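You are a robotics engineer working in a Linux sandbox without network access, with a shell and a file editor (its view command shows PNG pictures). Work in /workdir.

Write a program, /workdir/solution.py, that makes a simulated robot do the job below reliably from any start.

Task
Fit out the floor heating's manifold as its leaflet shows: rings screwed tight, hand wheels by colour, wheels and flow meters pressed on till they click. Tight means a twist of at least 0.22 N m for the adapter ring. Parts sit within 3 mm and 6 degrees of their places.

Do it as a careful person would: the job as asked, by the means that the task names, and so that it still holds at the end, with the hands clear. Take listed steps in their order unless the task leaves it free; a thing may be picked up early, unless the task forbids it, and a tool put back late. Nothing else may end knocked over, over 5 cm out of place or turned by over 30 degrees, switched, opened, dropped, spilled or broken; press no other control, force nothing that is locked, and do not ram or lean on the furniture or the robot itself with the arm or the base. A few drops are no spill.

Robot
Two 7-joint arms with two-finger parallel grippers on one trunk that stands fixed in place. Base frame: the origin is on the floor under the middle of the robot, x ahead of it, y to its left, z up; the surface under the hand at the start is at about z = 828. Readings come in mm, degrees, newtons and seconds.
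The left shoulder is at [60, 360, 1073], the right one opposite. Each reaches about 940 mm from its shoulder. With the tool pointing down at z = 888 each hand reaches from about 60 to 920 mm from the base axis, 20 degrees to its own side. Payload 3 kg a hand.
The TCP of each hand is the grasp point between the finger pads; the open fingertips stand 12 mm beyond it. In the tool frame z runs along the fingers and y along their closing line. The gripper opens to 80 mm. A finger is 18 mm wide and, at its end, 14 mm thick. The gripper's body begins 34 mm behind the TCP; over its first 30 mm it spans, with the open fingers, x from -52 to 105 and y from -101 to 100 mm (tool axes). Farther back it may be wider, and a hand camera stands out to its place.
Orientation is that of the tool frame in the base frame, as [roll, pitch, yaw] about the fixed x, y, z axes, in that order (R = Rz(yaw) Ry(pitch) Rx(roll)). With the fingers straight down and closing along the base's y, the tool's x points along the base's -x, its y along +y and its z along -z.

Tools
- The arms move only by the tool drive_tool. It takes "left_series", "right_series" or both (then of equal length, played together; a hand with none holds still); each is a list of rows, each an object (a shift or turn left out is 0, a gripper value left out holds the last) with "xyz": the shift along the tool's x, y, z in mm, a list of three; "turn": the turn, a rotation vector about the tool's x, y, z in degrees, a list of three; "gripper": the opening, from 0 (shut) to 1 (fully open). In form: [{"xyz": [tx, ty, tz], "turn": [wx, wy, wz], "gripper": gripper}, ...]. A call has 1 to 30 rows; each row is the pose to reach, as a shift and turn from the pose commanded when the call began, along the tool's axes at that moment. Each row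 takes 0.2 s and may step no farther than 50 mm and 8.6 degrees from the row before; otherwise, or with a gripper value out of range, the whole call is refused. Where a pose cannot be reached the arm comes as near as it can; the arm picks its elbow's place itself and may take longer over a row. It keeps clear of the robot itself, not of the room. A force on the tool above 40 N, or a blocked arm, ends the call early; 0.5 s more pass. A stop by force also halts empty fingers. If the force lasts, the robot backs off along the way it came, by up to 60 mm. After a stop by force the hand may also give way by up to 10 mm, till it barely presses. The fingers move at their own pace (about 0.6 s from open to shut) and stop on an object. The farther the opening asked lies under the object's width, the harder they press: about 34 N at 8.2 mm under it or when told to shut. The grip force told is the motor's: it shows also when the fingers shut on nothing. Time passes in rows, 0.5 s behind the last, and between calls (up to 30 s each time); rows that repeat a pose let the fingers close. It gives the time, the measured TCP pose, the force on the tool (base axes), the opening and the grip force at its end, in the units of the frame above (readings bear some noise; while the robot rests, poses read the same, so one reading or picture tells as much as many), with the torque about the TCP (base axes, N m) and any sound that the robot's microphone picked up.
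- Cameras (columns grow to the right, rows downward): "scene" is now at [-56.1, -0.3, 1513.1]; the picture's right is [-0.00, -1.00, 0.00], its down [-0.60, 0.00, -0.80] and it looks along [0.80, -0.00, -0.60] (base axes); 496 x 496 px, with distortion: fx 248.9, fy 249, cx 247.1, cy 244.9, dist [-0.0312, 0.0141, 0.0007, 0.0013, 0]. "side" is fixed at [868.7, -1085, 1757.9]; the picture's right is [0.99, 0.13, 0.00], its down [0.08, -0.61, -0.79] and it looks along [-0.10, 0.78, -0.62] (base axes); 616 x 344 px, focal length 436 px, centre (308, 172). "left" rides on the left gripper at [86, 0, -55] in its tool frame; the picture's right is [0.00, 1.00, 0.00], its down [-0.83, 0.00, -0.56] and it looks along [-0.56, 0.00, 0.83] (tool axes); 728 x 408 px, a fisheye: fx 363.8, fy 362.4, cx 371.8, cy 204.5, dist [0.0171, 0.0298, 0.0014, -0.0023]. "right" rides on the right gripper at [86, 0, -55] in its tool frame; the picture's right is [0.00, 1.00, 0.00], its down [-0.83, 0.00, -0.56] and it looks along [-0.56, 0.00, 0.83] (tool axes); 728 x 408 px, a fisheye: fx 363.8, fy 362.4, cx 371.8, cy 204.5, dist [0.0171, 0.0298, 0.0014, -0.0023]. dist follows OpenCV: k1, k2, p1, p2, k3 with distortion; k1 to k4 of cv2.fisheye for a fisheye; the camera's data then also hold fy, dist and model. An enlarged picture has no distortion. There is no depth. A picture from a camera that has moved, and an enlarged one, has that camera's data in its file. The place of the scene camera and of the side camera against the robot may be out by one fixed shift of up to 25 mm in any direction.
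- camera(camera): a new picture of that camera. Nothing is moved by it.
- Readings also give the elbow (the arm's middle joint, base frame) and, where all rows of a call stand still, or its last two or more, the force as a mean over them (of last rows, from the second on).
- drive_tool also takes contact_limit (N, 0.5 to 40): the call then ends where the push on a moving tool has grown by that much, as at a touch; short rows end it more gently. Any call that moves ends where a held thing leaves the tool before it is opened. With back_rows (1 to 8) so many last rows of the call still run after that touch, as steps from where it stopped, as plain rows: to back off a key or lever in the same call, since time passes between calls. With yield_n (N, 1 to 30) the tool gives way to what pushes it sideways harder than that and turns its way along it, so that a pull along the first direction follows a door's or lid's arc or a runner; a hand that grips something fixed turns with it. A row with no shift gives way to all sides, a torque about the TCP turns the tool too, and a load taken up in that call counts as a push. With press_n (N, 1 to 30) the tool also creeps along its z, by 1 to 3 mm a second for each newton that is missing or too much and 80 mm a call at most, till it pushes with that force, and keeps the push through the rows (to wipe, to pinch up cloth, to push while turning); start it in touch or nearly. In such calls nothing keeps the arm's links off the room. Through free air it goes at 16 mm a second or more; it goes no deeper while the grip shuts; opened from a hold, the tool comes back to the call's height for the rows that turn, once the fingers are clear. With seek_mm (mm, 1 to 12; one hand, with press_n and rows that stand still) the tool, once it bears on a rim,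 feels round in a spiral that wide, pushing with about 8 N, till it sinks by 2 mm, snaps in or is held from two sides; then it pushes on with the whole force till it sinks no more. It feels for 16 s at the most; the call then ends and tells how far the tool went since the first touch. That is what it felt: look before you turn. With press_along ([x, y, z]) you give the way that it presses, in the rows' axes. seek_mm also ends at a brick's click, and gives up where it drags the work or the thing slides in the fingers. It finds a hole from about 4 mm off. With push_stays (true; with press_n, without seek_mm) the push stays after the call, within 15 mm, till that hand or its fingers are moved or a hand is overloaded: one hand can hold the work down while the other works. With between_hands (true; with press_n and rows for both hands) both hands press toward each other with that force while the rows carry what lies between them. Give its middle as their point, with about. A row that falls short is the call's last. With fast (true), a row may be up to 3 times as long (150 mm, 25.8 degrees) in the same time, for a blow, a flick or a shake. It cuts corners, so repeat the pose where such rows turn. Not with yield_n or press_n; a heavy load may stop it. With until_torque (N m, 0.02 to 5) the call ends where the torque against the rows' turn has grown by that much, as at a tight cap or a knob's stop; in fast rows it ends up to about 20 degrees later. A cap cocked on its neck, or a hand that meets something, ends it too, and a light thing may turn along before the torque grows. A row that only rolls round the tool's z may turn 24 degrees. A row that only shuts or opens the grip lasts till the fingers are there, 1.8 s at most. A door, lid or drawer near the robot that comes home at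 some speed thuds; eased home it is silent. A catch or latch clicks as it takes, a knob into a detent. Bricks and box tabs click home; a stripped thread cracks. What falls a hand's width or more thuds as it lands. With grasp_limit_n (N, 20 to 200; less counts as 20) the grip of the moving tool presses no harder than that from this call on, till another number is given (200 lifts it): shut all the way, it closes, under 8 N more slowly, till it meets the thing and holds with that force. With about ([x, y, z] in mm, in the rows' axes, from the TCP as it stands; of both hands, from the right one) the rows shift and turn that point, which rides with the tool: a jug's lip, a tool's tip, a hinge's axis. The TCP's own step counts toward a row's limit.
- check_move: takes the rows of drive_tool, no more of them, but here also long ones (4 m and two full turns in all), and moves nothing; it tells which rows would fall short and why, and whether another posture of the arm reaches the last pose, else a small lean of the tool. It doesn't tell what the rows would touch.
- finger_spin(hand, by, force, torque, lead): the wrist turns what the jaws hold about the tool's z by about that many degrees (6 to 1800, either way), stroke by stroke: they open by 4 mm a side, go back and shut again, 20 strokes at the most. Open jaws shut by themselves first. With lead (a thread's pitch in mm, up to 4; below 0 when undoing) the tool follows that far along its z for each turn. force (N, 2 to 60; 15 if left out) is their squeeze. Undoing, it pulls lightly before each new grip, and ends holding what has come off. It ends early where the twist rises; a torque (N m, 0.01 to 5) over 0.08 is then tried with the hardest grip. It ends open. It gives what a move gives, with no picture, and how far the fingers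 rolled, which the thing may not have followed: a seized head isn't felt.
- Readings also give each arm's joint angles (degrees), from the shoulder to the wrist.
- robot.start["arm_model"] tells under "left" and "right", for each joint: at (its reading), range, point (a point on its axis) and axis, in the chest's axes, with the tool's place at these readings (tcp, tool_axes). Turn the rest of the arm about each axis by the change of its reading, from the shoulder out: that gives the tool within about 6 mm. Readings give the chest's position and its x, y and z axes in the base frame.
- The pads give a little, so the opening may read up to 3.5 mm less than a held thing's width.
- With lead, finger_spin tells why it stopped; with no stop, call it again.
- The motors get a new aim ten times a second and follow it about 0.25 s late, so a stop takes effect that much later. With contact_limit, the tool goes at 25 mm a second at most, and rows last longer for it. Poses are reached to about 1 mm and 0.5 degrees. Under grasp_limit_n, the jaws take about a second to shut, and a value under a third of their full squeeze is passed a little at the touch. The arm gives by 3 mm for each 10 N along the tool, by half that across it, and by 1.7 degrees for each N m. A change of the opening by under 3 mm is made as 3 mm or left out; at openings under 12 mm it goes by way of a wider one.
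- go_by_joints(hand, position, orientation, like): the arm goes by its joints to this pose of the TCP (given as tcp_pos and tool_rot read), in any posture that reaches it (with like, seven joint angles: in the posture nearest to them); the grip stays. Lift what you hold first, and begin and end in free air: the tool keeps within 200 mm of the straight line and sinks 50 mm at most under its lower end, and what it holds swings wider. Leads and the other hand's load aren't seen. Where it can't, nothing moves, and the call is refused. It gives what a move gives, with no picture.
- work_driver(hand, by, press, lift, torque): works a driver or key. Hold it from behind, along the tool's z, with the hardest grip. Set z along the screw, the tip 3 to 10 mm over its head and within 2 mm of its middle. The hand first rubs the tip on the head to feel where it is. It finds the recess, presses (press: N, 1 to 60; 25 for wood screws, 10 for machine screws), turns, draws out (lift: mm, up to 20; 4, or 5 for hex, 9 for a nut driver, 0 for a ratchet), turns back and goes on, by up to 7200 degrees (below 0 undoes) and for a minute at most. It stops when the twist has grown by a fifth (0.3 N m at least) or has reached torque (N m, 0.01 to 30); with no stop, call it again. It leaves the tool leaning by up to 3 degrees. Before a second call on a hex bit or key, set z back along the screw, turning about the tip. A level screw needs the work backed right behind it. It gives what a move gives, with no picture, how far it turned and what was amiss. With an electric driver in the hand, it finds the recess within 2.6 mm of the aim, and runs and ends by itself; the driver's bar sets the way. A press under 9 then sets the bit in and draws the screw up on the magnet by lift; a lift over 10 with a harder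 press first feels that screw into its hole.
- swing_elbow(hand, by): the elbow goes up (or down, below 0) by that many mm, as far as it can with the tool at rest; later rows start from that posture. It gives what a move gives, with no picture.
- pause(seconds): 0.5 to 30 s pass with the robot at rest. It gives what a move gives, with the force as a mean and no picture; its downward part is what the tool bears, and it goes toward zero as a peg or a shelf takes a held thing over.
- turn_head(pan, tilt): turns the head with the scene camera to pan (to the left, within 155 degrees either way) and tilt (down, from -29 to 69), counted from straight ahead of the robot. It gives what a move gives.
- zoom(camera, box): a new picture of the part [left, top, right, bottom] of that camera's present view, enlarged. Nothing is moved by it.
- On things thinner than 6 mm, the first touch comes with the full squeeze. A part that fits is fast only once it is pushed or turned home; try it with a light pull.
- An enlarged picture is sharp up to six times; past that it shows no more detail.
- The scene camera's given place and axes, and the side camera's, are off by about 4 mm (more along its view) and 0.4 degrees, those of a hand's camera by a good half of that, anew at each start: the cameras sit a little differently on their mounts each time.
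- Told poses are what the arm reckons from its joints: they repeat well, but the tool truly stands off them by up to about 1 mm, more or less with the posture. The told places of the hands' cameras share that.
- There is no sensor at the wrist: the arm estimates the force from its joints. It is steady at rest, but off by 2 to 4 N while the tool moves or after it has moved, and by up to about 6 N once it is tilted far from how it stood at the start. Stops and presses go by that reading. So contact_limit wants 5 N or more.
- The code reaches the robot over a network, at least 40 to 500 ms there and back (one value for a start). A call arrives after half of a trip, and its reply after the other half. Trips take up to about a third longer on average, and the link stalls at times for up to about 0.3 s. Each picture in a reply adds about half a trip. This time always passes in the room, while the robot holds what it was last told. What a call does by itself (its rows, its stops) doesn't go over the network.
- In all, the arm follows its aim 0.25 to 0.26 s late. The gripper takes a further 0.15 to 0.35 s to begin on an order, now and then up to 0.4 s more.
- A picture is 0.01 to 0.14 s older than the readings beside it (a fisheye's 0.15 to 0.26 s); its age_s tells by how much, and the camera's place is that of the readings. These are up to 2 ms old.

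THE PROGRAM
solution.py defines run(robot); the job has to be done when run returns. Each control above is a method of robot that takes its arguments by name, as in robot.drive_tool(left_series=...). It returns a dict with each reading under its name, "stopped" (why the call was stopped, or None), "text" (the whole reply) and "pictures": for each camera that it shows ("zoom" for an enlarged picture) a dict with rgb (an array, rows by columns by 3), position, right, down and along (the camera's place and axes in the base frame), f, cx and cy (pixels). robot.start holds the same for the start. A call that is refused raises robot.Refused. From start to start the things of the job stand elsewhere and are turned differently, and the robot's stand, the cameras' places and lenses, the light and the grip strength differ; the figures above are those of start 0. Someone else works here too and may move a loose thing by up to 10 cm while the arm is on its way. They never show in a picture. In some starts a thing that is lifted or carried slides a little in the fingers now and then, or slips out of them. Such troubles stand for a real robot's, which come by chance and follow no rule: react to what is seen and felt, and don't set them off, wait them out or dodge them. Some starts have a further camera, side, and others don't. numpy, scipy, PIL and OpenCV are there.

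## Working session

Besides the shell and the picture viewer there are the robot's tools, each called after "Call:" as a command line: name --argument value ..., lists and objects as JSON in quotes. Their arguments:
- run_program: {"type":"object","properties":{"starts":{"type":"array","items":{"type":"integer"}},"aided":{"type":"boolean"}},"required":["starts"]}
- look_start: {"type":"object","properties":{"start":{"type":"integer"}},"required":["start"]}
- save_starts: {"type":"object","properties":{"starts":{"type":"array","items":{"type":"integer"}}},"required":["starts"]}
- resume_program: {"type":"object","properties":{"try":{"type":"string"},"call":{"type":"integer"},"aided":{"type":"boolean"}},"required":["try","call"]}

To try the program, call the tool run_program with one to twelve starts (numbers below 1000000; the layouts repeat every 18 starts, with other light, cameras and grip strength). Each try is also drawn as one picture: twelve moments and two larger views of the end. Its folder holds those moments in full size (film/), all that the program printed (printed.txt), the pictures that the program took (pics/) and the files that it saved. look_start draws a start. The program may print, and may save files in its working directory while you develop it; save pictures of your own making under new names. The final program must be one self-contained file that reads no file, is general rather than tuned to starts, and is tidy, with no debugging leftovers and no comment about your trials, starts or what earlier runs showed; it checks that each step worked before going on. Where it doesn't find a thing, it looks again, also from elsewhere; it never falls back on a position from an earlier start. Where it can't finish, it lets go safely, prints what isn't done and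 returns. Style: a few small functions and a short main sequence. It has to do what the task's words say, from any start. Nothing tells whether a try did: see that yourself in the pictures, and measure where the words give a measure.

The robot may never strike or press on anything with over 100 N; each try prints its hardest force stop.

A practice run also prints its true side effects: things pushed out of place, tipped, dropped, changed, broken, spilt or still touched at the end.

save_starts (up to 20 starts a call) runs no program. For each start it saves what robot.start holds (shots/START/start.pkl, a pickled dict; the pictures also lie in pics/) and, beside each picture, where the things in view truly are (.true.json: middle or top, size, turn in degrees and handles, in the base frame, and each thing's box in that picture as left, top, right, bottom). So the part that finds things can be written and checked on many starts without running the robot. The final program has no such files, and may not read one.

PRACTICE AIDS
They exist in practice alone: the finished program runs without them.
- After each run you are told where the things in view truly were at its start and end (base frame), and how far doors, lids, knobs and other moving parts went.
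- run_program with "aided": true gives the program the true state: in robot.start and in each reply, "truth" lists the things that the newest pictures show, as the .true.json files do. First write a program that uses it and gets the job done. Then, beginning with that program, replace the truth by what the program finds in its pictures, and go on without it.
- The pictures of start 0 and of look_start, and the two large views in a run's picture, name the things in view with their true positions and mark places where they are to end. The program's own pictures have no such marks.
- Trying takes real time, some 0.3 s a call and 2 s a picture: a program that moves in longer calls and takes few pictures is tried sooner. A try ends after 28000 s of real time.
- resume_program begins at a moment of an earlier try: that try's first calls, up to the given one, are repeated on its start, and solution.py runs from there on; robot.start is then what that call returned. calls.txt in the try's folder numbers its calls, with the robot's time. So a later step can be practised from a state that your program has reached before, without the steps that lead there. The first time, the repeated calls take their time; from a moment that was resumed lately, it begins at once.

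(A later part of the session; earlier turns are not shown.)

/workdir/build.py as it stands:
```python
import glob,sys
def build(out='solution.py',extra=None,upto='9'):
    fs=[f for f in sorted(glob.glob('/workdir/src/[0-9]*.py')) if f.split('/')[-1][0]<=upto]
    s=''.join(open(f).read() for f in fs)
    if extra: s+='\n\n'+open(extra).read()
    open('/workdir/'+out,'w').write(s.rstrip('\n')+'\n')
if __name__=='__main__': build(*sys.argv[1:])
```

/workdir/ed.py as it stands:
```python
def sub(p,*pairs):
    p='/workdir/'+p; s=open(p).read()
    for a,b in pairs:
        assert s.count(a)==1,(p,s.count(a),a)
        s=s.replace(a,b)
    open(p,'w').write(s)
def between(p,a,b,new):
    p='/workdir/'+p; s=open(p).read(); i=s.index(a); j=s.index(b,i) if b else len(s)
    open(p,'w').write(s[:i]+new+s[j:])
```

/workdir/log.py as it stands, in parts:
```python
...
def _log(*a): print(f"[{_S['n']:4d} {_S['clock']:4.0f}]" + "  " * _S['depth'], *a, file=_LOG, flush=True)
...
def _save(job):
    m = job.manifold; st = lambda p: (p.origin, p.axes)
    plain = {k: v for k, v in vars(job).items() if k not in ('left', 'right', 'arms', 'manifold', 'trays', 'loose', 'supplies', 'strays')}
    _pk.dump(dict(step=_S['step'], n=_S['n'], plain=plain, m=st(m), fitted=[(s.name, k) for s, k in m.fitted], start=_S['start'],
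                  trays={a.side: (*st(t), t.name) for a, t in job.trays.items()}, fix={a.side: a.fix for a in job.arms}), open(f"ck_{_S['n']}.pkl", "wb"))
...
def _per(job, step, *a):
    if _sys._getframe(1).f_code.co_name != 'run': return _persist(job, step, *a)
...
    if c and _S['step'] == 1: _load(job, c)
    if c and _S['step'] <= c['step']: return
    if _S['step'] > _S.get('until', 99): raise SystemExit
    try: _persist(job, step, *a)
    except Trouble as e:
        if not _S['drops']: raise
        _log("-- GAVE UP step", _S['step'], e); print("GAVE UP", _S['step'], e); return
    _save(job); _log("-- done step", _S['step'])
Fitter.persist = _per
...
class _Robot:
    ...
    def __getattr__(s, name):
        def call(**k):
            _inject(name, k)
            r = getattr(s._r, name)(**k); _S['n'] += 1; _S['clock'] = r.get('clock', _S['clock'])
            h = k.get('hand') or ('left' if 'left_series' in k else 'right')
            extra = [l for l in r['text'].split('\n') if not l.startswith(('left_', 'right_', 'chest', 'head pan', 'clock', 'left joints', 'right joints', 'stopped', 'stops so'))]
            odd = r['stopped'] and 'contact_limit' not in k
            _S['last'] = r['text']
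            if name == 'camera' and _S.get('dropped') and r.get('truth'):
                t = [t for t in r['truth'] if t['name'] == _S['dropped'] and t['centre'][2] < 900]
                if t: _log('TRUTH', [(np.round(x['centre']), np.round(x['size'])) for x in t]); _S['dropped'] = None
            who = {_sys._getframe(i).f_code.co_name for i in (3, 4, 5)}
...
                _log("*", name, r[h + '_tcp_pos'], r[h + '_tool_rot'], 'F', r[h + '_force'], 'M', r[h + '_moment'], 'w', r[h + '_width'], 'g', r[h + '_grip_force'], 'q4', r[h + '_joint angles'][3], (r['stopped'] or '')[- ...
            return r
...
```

```bash
cd /workdir && head -c 500 shots/0/pics/000_scene.true.json
```

```text
{"time_s": 0.0, "things": [{"name": "heating manifold", "centre": [711.0, -13.0, 868.0], "size": [316.0, 156.0, 80.0], "yaw": -91.0, "tilt": 0, "foot_top_z": [828.0, 908.0], "box": [210, 241, 292, 278]}, {"name": "valve insert", "centre": [662.0, 281.0, 852.0], "size": [24.0, 24.0, 41.0], "yaw": 93.0, "tilt": 0, "foot_top_z": [832.0, 873.0], "box": [174, 264, 180, 273]}, {"name": "valve insert", "centre": [724.0, 333.0, 852.0], "size": [24.0, 24.0, 41.0], "yaw": -8.0, "tilt": 0, "foot_top_z": [8
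```

```bash
cd /workdir && python3 - <<'E'
from ed import *
sub('log.py',("np.round(x['size'])) for x in t]); _S['dropped'] = None","x['tilt']) for x in t]); _S['dropped'] = None if len(t) > 3 else _S['dropped']"),
("t = [t for t in r['truth'] if t['name'] == _S['dropped'] and t['centre'][2] < 900]","t = [t for t in (r['truth']['things'] if isinstance(r['truth'], dict) else r['truth']) if t['name'] == _S['dropped'] and t['centre'][2] < 900]"),
("    _save(job); _log(\"-- done step\", _S['step'])","    _save(job); _log(\"-- done step\", _S['step']); _S['dropped'] = None"))
E
python3 build.py solution.py log.py; python3 -c "import ast;ast.parse(open('solution.py').read())"
```

```text
(no output)
```

Call:
run_program --starts '[18,21]' --aided true

```text
start 18: the program ran to its end; ended at 3975 s after 2185 calls; force stops 1, the hardest at 40 N; side effects: none; picture: runs/038_start18/film.png
truly, at the start (base frame, mm): heating manifold middle [711.0, -14.0, 868.0], turned -91.0 degrees; valve insert middle [662.0, 281.0, 852.0], turned 93.0 degrees; valve insert middle [724.0, 333.0, 852.0], turned -8.0 degrees; valve insert middle [746.0, 275.0, 852.0], turned 138.0 degrees; valve insert middle [656.0, 355.0, 852.0], turned 167.0 degrees; adapter ring middle [606.0, 396.0, 840.0], turned -87.0 degrees; red hand wheel middle [626.0, -242.0, 852.0], turned 3.0 degrees; flow meter middle [707.0, -403.0, 863.0], turned -98.0 degrees; adapter ring middle [610.0, 332.0, 840.0], turned -87.0 degrees; yellow hand wheel middle [720.0, -340.0, 852.0], turned -98.0 degrees; flow meter middle [727.0, -457.0, 844.0], turned -114.0 degrees; adapter ring middle [613.0, 268.0, 840.0], turned -87.0 degrees; green hand wheel middle [604.0, -333.0, 852.0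], turned -81.0 degrees; flow meter middle [659.0, -389.0, 844.0], turned 113.0 degrees; adapter ring middle [641.0, 210.0, 840.0], turned -2.0 degrees; blue hand wheel middle [731.0, -267.0, 852.0], turned -98.0 degrees
truly, at the end (base frame, mm): heating manifold middle [711.0, -13.0, 868.0], turned -91.0 degrees; valve insert middle [752.0, -45.0, 908.0], turned 96.0 degrees; valve insert middle [707.0, 147.0, 840.0], turned 108.0 degrees; valve insert middle [750.0, -107.0, 908.0], turned 118.0 degrees; valve insert middle [754.0, 17.0, 908.0], turned 89.0 degrees; adapter ring middle [536.0, 40.0, 836.0], turned 156.0 degrees; red hand wheel middle [697.0, -192.0, 848.0], turned -84.0 degrees; flow meter middle [677.0, 81.0, 909.0], turned -58.0 degrees; adapter ring middle [755.0, 78.0, 916.0], turned -179.0 degrees; yellow hand wheel middle [753.0, 17.0, 927.0], turned -114.0 degrees; flow meter middle [690.0, -358.0, 863.0], turned -139.0 degrees; adapter ring middle [751.0, -107.0, 908.0], turned -109.0 degrees; green hand wheel middle [670.0, -103.0, 902.0], turned -48.0 degrees; flow meter middle [675.0, 19.0, 909.0], turned -12.0 degrees; adapter ring middle [752.0, -45.0, 908.0], turned -108.0 degrees; blue hand wheel middle [708.0, -61.0, 886.0], turned 157.0 degrees
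d wheel does not find its seat
TROUBLE 1411 feel_in the red hand wheel does not find its seat
TROUBLE 1426 feel_in the red hand wheel does not find its seat
TROUBLE 1460 feel_in the red hand wheel does not find its seat
TROUBLE 1475 feel_in the red hand wheel does not find its seat
TROUBLE 1512 feel_in the red hand wheel does not find its seat
TROUBLE 1528 feel_in the red hand wheel does not find its seat
GAVE UP 15 the red hand wheel does not find its seat
TROUBLE 1531 lay_down the red hand wheel has slipped out of the fingers
TROUBLE 1575 view_manifold the green hand wheel has slipped out of the fingers
TROUBLE 1587 fetch no green hand wheel is to be found
TROUBLE 1599 fetch no green hand wheel is to be found
TROUBLE 1611 fetch no green hand wheel is to be found
TROUBLE 1623 fetch no green hand wheel is to be found
TROUBLE 1635 fetch no green hand wheel is to be found
TROUBLE 1647 fetch no green hand wheel is to be found
TROUBLE 1659 fetch no green hand wheel is to be found
TROUBLE 1671 fetch no green hand wheel is to be found
GAVE UP 17 no green hand wheel is to be found
TROUBLE 1687 put_in the blue hand wheel has slipped out of the fingers
TROUBLE 1699 fetch no blue hand wheel is to be found
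TROUBLE 1711 fetch no blue hand wheel is to be found
TROUBLE 1723 fetch no blue hand wheel is to be found
TROUBLE 1735 fetch no blue hand wheel is to be found
TROUBLE 1747 fetch no blue hand wheel is to be found
TROUBLE 1759 fetch no blue hand wheel is to be found
TROUBLE 1771 fetch no blue hand wheel is to be found
TROUBLE 1783 fetch no blue hand wheel is to be found
GAVE UP 18 no blue hand wheel is to be found
TROUBLE 1801 pick the flow meter has slipped out of the fingers
TROUBLE 1863 lay_down the flow meter has slipped out of the fingers
TROUBLE 1947 lay_down the flow meter has slipped out of the fingers
TROUBLE 2002 pick the flow meter has slipped out of the fingers
TROUBLE 2055 put_in something is in the way of the right fingers
TROUBLE 2069 put_in something is in the way of the right fingers
TROUBLE 2098 put_in something is in the way of the right fingers
TROUBLE 2106 put_in something is in the way of the right fingers
TROUBLE 2133 put_in something is in the way of the right fingers
TROUBLE 2141 put_in something is in the way of the right fingers
TROUBLE 2167 put_in something is in the way of the right fingers
TROUBLE 2175 put_in something is in the way of the right fingers
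GAVE UP 22 something is in the way of the right fingers
real 5603 cpu 396 sim 3974.6

start 21: the program ran to its end; ended at 2838 s after 1682 calls; force stops 1, the hardest at 40 N; side effects: mf ring0 on the floor; picture: runs/038_start21/film.png
truly, at the start (base frame, mm): heating manifold middle [710.0, -15.0, 868.0], turned -92.0 degrees; valve insert middle [747.0, 243.0, 852.0], turned 74.0 degrees; valve insert middle [685.0, 362.0, 852.0], turned -118.0 degrees; valve insert middle [681.0, 295.0, 852.0], turned 103.0 degrees; valve insert middle [661.0, 205.0, 852.0], turned -26.0 degrees; adapter ring middle [614.0, 403.0, 840.0], turned -90.0 degrees; red hand wheel middle [607.0, -256.0, 852.0], turned -85.0 degrees; flow meter middle [747.0, -403.0, 844.0], turned 77.0 degrees; adapter ring middle [595.0, 336.0, 840.0], turned -69.0 degrees; yellow hand wheel middle [698.0, -329.0, 852.0], turned -90.0 degrees; flow meter middle [661.0, -462.0, 863.0], turned -41.0 degrees; adapter ring middle [613.0, 275.0, 840.0], turned -90.0 degrees; green hand wheel middle [613.0, -329.0, 852.0], turned -85.0 degrees; flow meter middle [607.0, -396.0, 844.0], turned -150.0 degrees; adapter ring middle [595.0, 200.0, 840.0], turned 97.0 degrees; blue hand wheel middle [692.0, -267.0, 852.0], turned 13.0 degrees
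truly, at the end (base frame, mm): heating manifold middle [707.0, -14.0, 868.0], turned -93.0 degrees; valve insert middle [747.0, -47.0, 908.0], turned 47.0 degrees; valve insert middle [715.0, 77.0, 840.0], turned -34.0 degrees; valve insert middle [744.0, -109.0, 908.0], turned 83.0 degrees; valve insert middle [751.0, 15.0, 908.0], turned 88.0 degrees; adapter ring middle [429.0, 2223.0, 18.0], turned 166.0 degrees; red hand wheel middle [754.0, 77.0, 927.0], turned -92.0 degrees; flow meter middle [666.0, -105.0, 909.0], turned 84.0 degrees; adapter ring middle [747.0, -47.0, 908.0], turned -168.0 degrees; yellow hand wheel middle [751.0, 15.0, 927.0], turned -41.0 degrees; flow meter middle [676.0, 81.0, 909.0], turned -20.0 degrees; adapter ring middle [744.0, -109.0, 908.0], turned -145.0 degrees; green hand wheel middle [706.0, -173.0, 850.0], turned 75.0 degrees; flow meter middle [669.0, -43.0, 909.0], turned 143.0 degrees; adapter ring middle [751.0, 15.0, 908.0], turned 59.0 degrees; blue hand wheel middle [706.0, -78.0, 886.0], turned 87.0 degrees
tch no adapter ring is to be found
TROUBLE 670 fetch no adapter ring is to be found
TROUBLE 679 pick the adapter ring is no longer where it was
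TROUBLE 692 fetch no adapter ring is to be found
TROUBLE 704 fetch no adapter ring is to be found
TROUBLE 716 fetch no adapter ring is to be found
TROUBLE 730 fetch no adapter ring is to be found
GAVE UP 10 no adapter ring is to be found
TROUBLE 739 screw_tight the fingers have not got the ring
TROUBLE 753 screw_tight the fingers have not got the ring
TROUBLE 766 screw_tight the fingers have not got the ring
TROUBLE 778 screw_tight the fingers have not got the ring
TROUBLE 792 screw_tight the fingers have not got the ring
TROUBLE 804 screw_tight the fingers have not got the ring
TROUBLE 818 screw_tight the fingers have not got the ring
TROUBLE 832 screw_tight the fingers have not got the ring
TROUBLE 845 screw_tight the fingers have not got the ring
GAVE UP 11 the fingers have not got the ring
TROUBLE 989 pick the red hand wheel has slipped out of the fingers
TROUBLE 1036 view_manifold the yellow hand wheel has slipped out of the fingers
TROUBLE 1131 view_manifold the green hand wheel has slipped out of the fingers
TROUBLE 1153 fetch no green hand wheel is to be found
TROUBLE 1172 fetch no green hand wheel is to be found
TROUBLE 1190 fetch no green hand wheel is to be found
TROUBLE 1208 fetch no green hand wheel is to be found
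TROUBLE 1229 fetch no green hand wheel is to be found
TROUBLE 1248 fetch no green hand wheel is to be found
TROUBLE 1269 pick something is in the way of the right fingers
TROUBLE 1284 fetch no green hand wheel is to be found
GAVE UP 17 no green hand wheel is to be found
TROUBLE 1300 put_in the blue hand wheel has slipped out of the fingers
TROUBLE 1312 fetch no blue hand wheel is to be found
TROUBLE 1324 fetch no blue hand wheel is to be found
TROUBLE 1336 fetch no blue hand wheel is to be found
TROUBLE 1348 fetch no blue hand wheel is to be found
TROUBLE 1360 fetch no blue hand wheel is to be found
TROUBLE 1372 fetch no blue hand wheel is to be found
TROUBLE 1384 fetch no blue hand wheel is to be found
TROUBLE 1396 fetch no blue hand wheel is to be found
GAVE UP 18 no blue hand wheel is to be found
TROUBLE 1413 pick the flow meter has slipped out of the fingers
TROUBLE 1470 view_manifold the flow meter has slipped out of the fingers
TROUBLE 1549 lay_down the flow meter has slipped out of the fingers
TROUBLE 1625 pick the flow meter has slipped out of the fingers
real 3153 cpu 256 sim 2837.7
```

```bash
cd /workdir; for r in 038_start18 038_start21; do echo == $r; awk '/INJECT/{print; t=1; next} /TRUTH/{if(t){print; t=0}; next} /done step|GAVE UP/{print} /TROUBLE/{ if ($0 !~ /slipped|to be found|not got the ring/) print}' runs/$r/log.txt | sed 's/array//g; s/  */ /g' | cut -c1-200 | uniq -f2; done
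```

```text
== 038_start18
[ 28 46] -- done step 1
[ 28 46] -- done step 2
[ 40 63] INJECT drop [723. 333.2 937.1] -> [708.8 190.3 972. ] 4 13
[ 43 71] TRUTH [(([662., 281., 852.]), 0), (([709., 153., 840.]), 96), (([746., 275., 852.]), 0), (([656., 355., 852.]), 0)]
[ 72 113] -- done step 3
[ 86 135] INJECT drop [660.8 281. 871.4] -> [661.1 280.9 936.6] 1 3
[ 90 142] TRUTH [(([662., 281., 852.]), 0), (([709., 153., 840.]), 96), (([656., 355., 852.]), 0)]
[ 118 180] -- done step 4
[ 133 204] INJECT drop [655.4 355.7 935.4] -> [ 678.5 90.2 1011.3] 7 11
[ 136 213] TRUTH [(([709., 153., 840.]), 96), (([564., 113., 840.]), 78)]
[ 172 270] -- done step 5
[ 188 298] TROUBLE no valve insert can be taken hold of 
[ 292 473] TROUBLE the fingers have not got the valve insert 
[ 466 743] -- GAVE UP step 6 no valve insert is to be found
[ 478 761] INJECT drop [609.5 332.1 850.3] -> [608.9 331.8 914.6] 1 3
[ 482 769] TRUTH [(([606., 396., 840.]), 0), (([610., 333., 840.]), 0), (([613., 268., 840.]), 0), (([641., 210., 840.]), 0)]
[ 506 804] -- done step 7
[ 517 823] INJECT drop [609.4 333.6 914.4] -> [632.4 228.1 950. ] 3 12
[ 520 832] TRUTH [(([606., 396., 840.]), 0), (([621., 181., 846.]), 155), (([642., 211., 840.]), 0)]
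[ 548 878] -- done step 8
[ 561 900] INJECT drop [605.4 394.9 912.4] -> [644. 130.1 992.4] 10 16
[ 564 908] TRUTH [(([536., 40., 836.]), 0), (([620., 181., 846.]), 155)]
[ 580 935] TROUBLE something is in the way of the left fingers 
[ 586 944] TROUBLE something is in the way of the left fingers 
[ 620 1015] TROUBLE the adapter ring does not find its seat 
[ 633 1040] TROUBLE the adapter ring does not find its seat 
[ 671 1100] TROUBLE the adapter ring does not find its seat 
[ 686 1126] TROUBLE the adapter ring does not find its seat 
[ 723 1185] TROUBLE the adapter ring does not find its seat 
[ 738 1212] TROUBLE the adapter ring does not find its seat 
[ 739 1214] -- GAVE UP step 9 the adapter ring does not find its seat
[ 742 1221] INJECT drop [650.6 332.2 911.7] -> [650.8 332.1 862.1] 1 3
[ 746 1228] TRUTH [(([536., 40., 836.]), 0), (([652., 332., 840.]), 180)]
[ 773 1265] -- done step 10
[ 827 1398] TROUBLE the ring does not come tight 
[ 888 1541] TROUBLE the ring does not come tight 
[ 949 1684] TROUBLE the ring does not come tight 
[1010 1827] TROUBLE the ring does not come tight 
[1118 2078] -- done step 11
[1234 2282] -- GAVE UP step 12 the fingers have not got the ring
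[1278 2378] -- done step 13
[1321 2470] -- done step 14
[1333 2489] INJECT drop [ 627.1 -242.5 862.6] -> [ 627. -242.7 927.6] 1 3
[1337 2496] TRUTH [(([ 627., -242., 852.]), 0)]
[1360 2546] TROUBLE the red hand wheel does not find its seat 
[1529 2897] -- GAVE UP step 15 the red hand wheel does not find its seat
[1530 2902] INJECT drop [ 677.1 -199.5 1019.8] -> [ 659.6 -261.8 1020. ] 3 12
[1533 2909] TRUTH [(([ 697., -192., 848.]), 180)]
[1561 2948] -- done step 16
[1574 2969] INJECT drop [ 605.7 -334.1 925.9] -> [ 669.5 -121.1 1006.2] 6 10
[1671 3117] -- GAVE UP step 17 no green hand wheel is to be found
[1686 3140] INJECT drop [ 683.5 -74.5 1033.2] -> [ 729.4 -96.9 1012.8] 2 5
[1689 3147] TRUTH [(([708., -61., 886.]), 145)]
[1783 3291] -- GAVE UP step 18 no blue hand wheel is to be found
[1800 3315] INJECT drop [ 707. -404.9 876. ] -> [ 706.8 -404.7 941. ] 1 3
[1804 3322] TRUTH [(([ 707., -404., 863.]), 0), (([ 724., -457., 844.]), 98), (([ 657., -391., 844.]), 98)]
[1845 3376] -- done step 19
[1862 3408] INJECT drop [ 659.4 -389.9 911.4] -> [ 642.3 -379.9 931.7] 2 9
[1866 3416] TRUTH [(([ 724., -457., 844.]), 98), (([ 632., -347., 844.]), 98)]
[1931 3519] -- done step 20
[1946 3548] INJECT drop [ 582.5 -401.3 915.5] -> [ 615.5 -379.1 963.9] 5 10
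[1949 3556] TRUTH [(([ 724., -457., 844.]), 98)]
[1987 3616] -- done step 21
[2001 3642] INJECT drop [ 729.3 -458.3 853.7] -> [ 728.8 -458.3 918.7] 1 3
[2005 3650] TRUTH [(([ 716., -454., 844.]), 98)]
[2055 3749] TROUBLE something is in the way of the right fingers 
[2176 3956] -- GAVE UP step 22 something is in the way of the right fingers
== 038_start21
[ 28 48] -- done step 1
[ 28 48] -- done step 2
[ 32 54] TROUBLE the valve insert is no longer where it was 
[ 48 78] INJECT drop [660.1 204.5 937.2] -> [668.5 104.7 973.1] 3 10
[ 51 86] TRUTH [(([747., 243., 852.]), 0), (([681., 389., 844.]), 78), (([681., 295., 852.]), 0), (([600., 153., 840.]), 78)]
[ 83 135] -- done step 3
[ 97 160] INJECT drop [747.9 242.9 871.9] -> [747.2 242.6 936.6] 1 3
[ 101 167] TRUTH [(([747., 242., 852.]), 0), (([681., 389., 844.]), 78), (([600., 153., 840.]), 78)]
[ 133 218] -- done step 4
[ 147 245] INJECT drop [684.7 369.7 918.5] -> [ 684.7 107.9 1002.5] 11 17
[ 150 255] TRUTH [(([677., 116., 886.]), 78), (([600., 153., 840.]), 78)]
[ 224 379] -- done step 5
[ 495 803] -- GAVE UP step 6 no valve insert is to be found
[ 506 821] INJECT drop [594.8 337.3 849.4] -> [594.8 337. 914.6] 1 3
[ 510 829] TRUTH [(([614., 405., 840.]), 0), (([598., 344., 840.]), 0), (([613., 277., 840.]), 0), (([595., 202., 840.]), 0)]
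[ 536 868] -- done step 7
[ 549 891] INJECT drop [596.9 344.4 913.8] -> [623.4 235.2 949.6] 3 12
[ 552 900] TRUTH [(([614., 405., 840.]), 0), (([625., 226., 840.]), 0), (([595., 202., 840.]), 0)]
[ 580 941] -- done step 8
[ 591 960] INJECT drop [613.5 404.6 911.7] -> [647.7 148. 989.2] 11 18
[ 594 970] TRUTH [(([ 424., 2201., 18.]), 90), (([595., 202., 840.]), 0)]
[ 618 1005] -- done step 9
[ 679 1102] TROUBLE the adapter ring is no longer where it was 
[ 730 1179] -- GAVE UP step 10 no adapter ring is to be found
[ 847 1409] -- GAVE UP step 11 the fingers have not got the ring
[ 888 1503] -- done step 12
[ 933 1604] -- done step 13
[ 976 1696] -- done step 14
[ 988 1715] INJECT drop [ 607.8 -256.5 862.2] -> [ 607.7 -255.8 927.6] 1 3
[ 992 1724] TRUTH [(([ 607., -256., 852.]), 0)]
[1023 1769] -- done step 15
[1035 1789] INJECT drop [ 697.2 -328.2 928.1] -> [ 696.4 -301.9 1021.1] 4 17
[1038 1799] TRUTH [(([ 679., -400., 854.]), 92)]
[1119 1928] -- done step 16
[1130 1946] INJECT drop [ 613.3 -328.8 926.3] -> [ 667.4 -119.6 1006.3] 6 10
[1133 1955] TRUTH [(([ 706., -172., 850.]), 93)]
[1269 2151] TROUBLE something is in the way of the right fingers 
[1284 2173] -- GAVE UP step 17 no green hand wheel is to be found
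[1299 2197] INJECT drop [ 678.9 -73.6 1031.6] -> [ 711.5 -91.4 1016.8] 1 4
[1302 2205] TRUTH [(([706., -78., 886.]), 154)]
[1396 2350] -- GAVE UP step 18 no blue hand wheel is to be found
[1412 2375] INJECT drop [ 616.5 -446.5 875.8] -> [ 616.7 -446.8 941. ] 1 3
[1416 2383] TRUTH [(([ 749., -403., 844.]), 98), (([ 661., -462., 863.]), 0), (([ 606., -414., 844.]), 98)]
[1454 2437] -- done step 19
[1469 2463] INJECT drop [ 615.8 -446.5 942. ] -> [ 632.5 -336. 964.8] 3 14
[1472 2472] TRUTH [(([ 749., -403., 844.]), 98), (([ 606., -414., 844.]), 98)]
[1533 2574] -- done step 20
[1548 2600] INJECT drop [ 747.8 -402.7 912.3] -> [ 659.4 -359.1 972.8] 3 6
[1551 2607] TRUTH [(([ 720., -344., 844.]), 92), (([ 606., -414., 844.]), 98)]
[1612 2710] -- done step 21
[1624 2734] INJECT drop [ 717. -339.7 850. ] -> [ 716.8 -340. 915.1] 1 3
[1628 2743] TRUTH [(([ 715., -328., 844.]), 98)]
[1681 2833] -- done step 22
```

```bash
cd /workdir && echo '{}' > opt.json && wc -l src/*.py && cat build.py && cat log.py
```

```text
  262 src/1_base.py
  261 src/2_vision.py
  129 src/3_find.py
  246 src/4_arm.py
  292 src/5_plan.py
  422 src/6_job.py
 1612 total
import glob,sys
def build(out='solution.py',extra=None,upto='9'):
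    fs=[f for f in sorted(glob.glob('/workdir/src/[0-9]*.py')) if f.split('/')[-1][0]<=upto]
    s=''.join(open(f).read() for f in fs)
    if extra: s+='\n\n'+open(extra).read()
    open('/workdir/'+out,'w').write(s.rstrip('\n')+'\n')
if __name__=='__main__': build(*sys.argv[1:])
# ---- dev logging
import time as _t, traceback as _tb, pickle as _pk, os as _os, sys as _sys, json as _js
np.set_printoptions(precision=1, suppress=True, linewidth=200)
_LOG = open("log.txt", "w"); _S = dict(n=0, clock=0, depth=0)
def _log(*a): print(f"[{_S['n']:4d} {_S['clock']:4.0f}]" + "  " * _S['depth'], *a, file=_LOG, flush=True)
def _d(x):
    if isinstance(x, Option): return f"<opt {x.cost:.1f} at {x.pose.origin} h{x.pose.heading:.0f} lean{x.pose.lean:.0f} span{x.span:.0f}+{x.slack:.0f}>"
    if isinstance(x, Part): return f"<{x.shape.name} {x.foot} t{x.tilt:.0f} b{bearing(x.axis):.0f} s{x.score:.2f}>"
    if isinstance(x, Pose): return f"<{x.origin} y{bearing(x.axes[:,0]):.1f} s{x.score:.2f}>"
    if isinstance(x, Arm): return x.side
    if isinstance(x, Shape): return x.name
    if isinstance(x, View): return "view"
    if isinstance(x, (list, tuple)): return "[" + " ".join(map(_d, x[:6])) + "]"
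    if isinstance(x, float): return f"{x:.2f}"
    return str(x)[:60]
def _wrap(cls, name, after=None, before=True):
    if not hasattr(cls, name): return
    f = getattr(cls, name)
    def g(self, *a, **k):
        if before: _log(name, *map(_d, a)); _S['depth'] += 1
        try: r = f(self, *a, **k)
        except Trouble as e:
            if not getattr(e, 'told', 0): e.told = 1; _log("TROUBLE", e, _S.get('last', '').replace('\n', ' | ') if 'get there' in str(e) else ''); print("TROUBLE", _S['n'], name, str(e)[:150])
            raise
        finally: _S['depth'] -= before
        if after and not (name == 'sightings' and a[4][0] == 112): _log(" =" if before else name, after(self, r, *a))
        return r
    g.__name__ = name
    setattr(cls, name, g)
for _n in "fit pick lay_down put_in screw_tight bring_near".split(): _wrap(Fitter, _n)
_wrap(Arm, "press_home", lambda s, r: f"{s.pose.origin} F{s.force}", False)
_wrap(Arm, 'feel_in', None, False)
for _n in "fetch confirm get_bearings".split(): _wrap(Fitter, _n, None, False)
_wrap(Arm, "get_clear", None, False)
_wrap(Bench, "view_manifold", lambda s, r, *a: _d(s.manifold), False)
_wrap(Bench, "search", lambda s, r, *a: _d(r), False)
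_wrap(Bench, "calibrate", lambda s, r, a: f"{a.fix}", False)
_wrap(Bench, "survey", lambda s, r, a, sh: " ".join(f"{p.shape.name[:3]}{p.foot[:2].round()}t{p.tilt:.0f}:{p.score:.2f}" for p in s.loose[a]), False)
_wrap(Bench, "sightings", lambda s, r, a, v, sh, c, reach, *x: " ".join(f"{p.shape.name[:3]}{p.middle[:2].round()}t{p.tilt:.0f}b{bearing(p.axis):.0f}:{p.score:.2f}" for p in r) + f" r{reach[0]}", False)
_wrap(Arm, "feel_to", lambda s, r, g, *a: f"{r} miss {s.pose.origin - g.origin} F{s.force}", False)
_wrap(Arm, "set_jaws", lambda s, r, *a: f"{float(a[0]):.0f} w{s.width} F{s.force}", False)
_fit_part, _choose, _persist = fit_part, Bench.choose, Fitter.persist
def fit_part(view, part, *a, **k):
    r = _fit_part(view, part, *a, **k)
    who = _sys._getframe(1).f_code.co_name
    if who == "refit_part": who = _sys._getframe(2).f_code.co_name
    if who in ("pick", "confirm", "check_aim"): _log(f"see/{who} d{r.middle - part.middle} turn {np.linalg.norm(swing(part.axis, r.axis)):.1f} s{r.score:.2f}")
    return r
_refit_held = refit_held
def refit_held(view, part, y):
    r = _refit_held(view, part, y)
    _log(f"see/held d{r.middle - part.middle} foot{r.foot - part.foot} turn {swing(part.axis, r.axis) @ y:.1f} s{r.score:.2f}")
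    return r
def _ch(s, arm, o, purpose):
    r = _choose(s, arm, o, purpose)
    if purpose != "look": _log("choose", purpose, _d(r))
    return r
Bench.choose = _ch
_free_way = free_way
def free_way(arm, goal, blocks):
    try: return _free_way(arm, goal, blocks)
    except Trouble:
        _pk.dump((arm.side, arm.joints, arm.pose.origin, arm.pose.axes, arm.width, goal.origin, goal.axes, blocks), open(f"way_{_S['n']}.pkl", "wb")); raise
_SHAPES = {s.name: s for s in (INSERT, RING, METER, *WHEELS.values())}
def _save(job):
    m = job.manifold; st = lambda p: (p.origin, p.axes)
    plain = {k: v for k, v in vars(job).items() if k not in ('left', 'right', 'arms', 'manifold', 'trays', 'loose', 'supplies', 'strays')}
    _pk.dump(dict(step=_S['step'], n=_S['n'], plain=plain, m=st(m), fitted=[(s.name, k) for s, k in m.fitted], start=_S['start'],
                  trays={a.side: (*st(t), t.name) for a, t in job.trays.items()}, fix={a.side: a.fix for a in job.arms}), open(f"ck_{_S['n']}.pkl", "wb"))
def _load(job, c):
    vars(job).update(c['plain'])
    job.manifold = Manifold(*c['m'], fitted=tuple((_SHAPES[n], k) for n, k in c['fitted']))
    for a in job.arms:
        a.fix = c['fix'][a.side][:3]; o, ax, col = c['trays'][a.side]; job.trays[a] = Tray(o, ax, name=col)
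def _per(job, step, *a):
    if _sys._getframe(1).f_code.co_name != 'run': return _persist(job, step, *a)
    _S['job'] = job; _S['step'] = _S.get('step', 0) + 1; c = _S.get('ck')
    if c and _S['step'] == 1: _load(job, c)
    if c and _S['step'] <= c['step']: return
    if _S['step'] > _S.get('until', 99): raise SystemExit
    try: _persist(job, step, *a)
    except Trouble as e:
        if not _S['drops']: raise
        _log("-- GAVE UP step", _S['step'], e); print("GAVE UP", _S['step'], e); return
    _save(job); _log("-- done step", _S['step']); _S['dropped'] = None
Fitter.persist = _per
def _inject(name, k):
    plan = _S.get('drops', {}).get(str(_S.get('step')))
    if name != 'drive_tool' or not plan or 'job' not in _S: return
    for arm in _S['job'].arms:
        rows = k.get(arm.side + '_series')
        if rows and arm.held and len(rows) > 1 and 'xyz' in rows[0]:
            plan[0] -= 1
            if plan[0] == -1:
                i = int(plan[1] * (len(rows) - 1))
                rows += [dict(rows[-1]) for _ in range(8)]
                for n, row in enumerate(rows):
                    if n >= i: row['gripper'] = (arm.width + 7) / 80 if n < i + 4 else 0
                _S['dropped'] = arm.held.shape.name; _log('INJECT drop', arm.pose.origin, '->', arm.pose.place(*rows[i]['xyz']), i, len(rows) - 8)
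class _Robot:
    def __init__(s, r): s._r = r; s.start = _S['start']; s.start.update({k: v for k, v in r.start.items() if k != 'pictures'}); s.Refused = r.Refused
    def __getattr__(s, name):
        def call(**k):
            _inject(name, k)
            r = getattr(s._r, name)(**k); _S['n'] += 1; _S['clock'] = r.get('clock', _S['clock'])
            h = k.get('hand') or ('left' if 'left_series' in k else 'right')
            extra = [l for l in r['text'].split('\n') if not l.startswith(('left_', 'right_', 'chest', 'head pan', 'clock', 'left joints', 'right joints', 'stopped', 'stops so'))]
            odd = r['stopped'] and 'contact_limit' not in k
            _S['last'] = r['text']
            if name == 'camera' and _S.get('dropped') and r.get('truth'):
                t = [t for t in (r['truth']['things'] if isinstance(r['truth'], dict) else r['truth']) if t['name'] == _S['dropped'] and t['centre'][2] < 900]
                if t: _log('TRUTH', [(np.round(x['centre']), x['tilt']) for x in t]); _S['dropped'] = None if len(t) > 3 else _S['dropped']
            who = {_sys._getframe(i).f_code.co_name for i in (3, 4, 5)}
            if name != 'camera' and (extra or odd or name == 'go_by_joints' or 'press_n' in k or 'press_home' in who or ('bring_near' in who and ('shift' in who or 'feel_to' in who)) or 'until_torque' in k):
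                _log("*", name, r[h + '_tcp_pos'], r[h + '_tool_rot'], 'F', r[h + '_force'], 'M', r[h + '_moment'], 'w', r[h + '_width'], 'g', r[h + '_grip_force'], 'q4', r[h + '_joint angles'][3], (r['stopped'] or '')[-130:], extra)
            return r
        return call
_run = run
def run(robot):
    t = _t.time(); _S['start'] = {k: v for k, v in robot.start.items() if k != 'pictures'}
    opt = _js.load(open('/workdir/opt.json'))
    _S['until'] = opt.get('until', 99); _S['drops'] = opt.get('drops', {})
    if robot.start['clock'] > 0:
        _S['ck'] = c = _pk.load(open('/workdir/runs/' + opt['ck'], 'rb')); _S['start'] = dict(c['start']); _S['n'] = c['n']
    try: _run(_Robot(robot))
    except SystemExit: pass
    except Exception: _log(_tb.format_exc()); print("CRASH", _tb.format_exc()[-400:])
    print("real", round(_t.time() - t), "cpu", round(_t.process_time()), "sim", _S['clock'])
```

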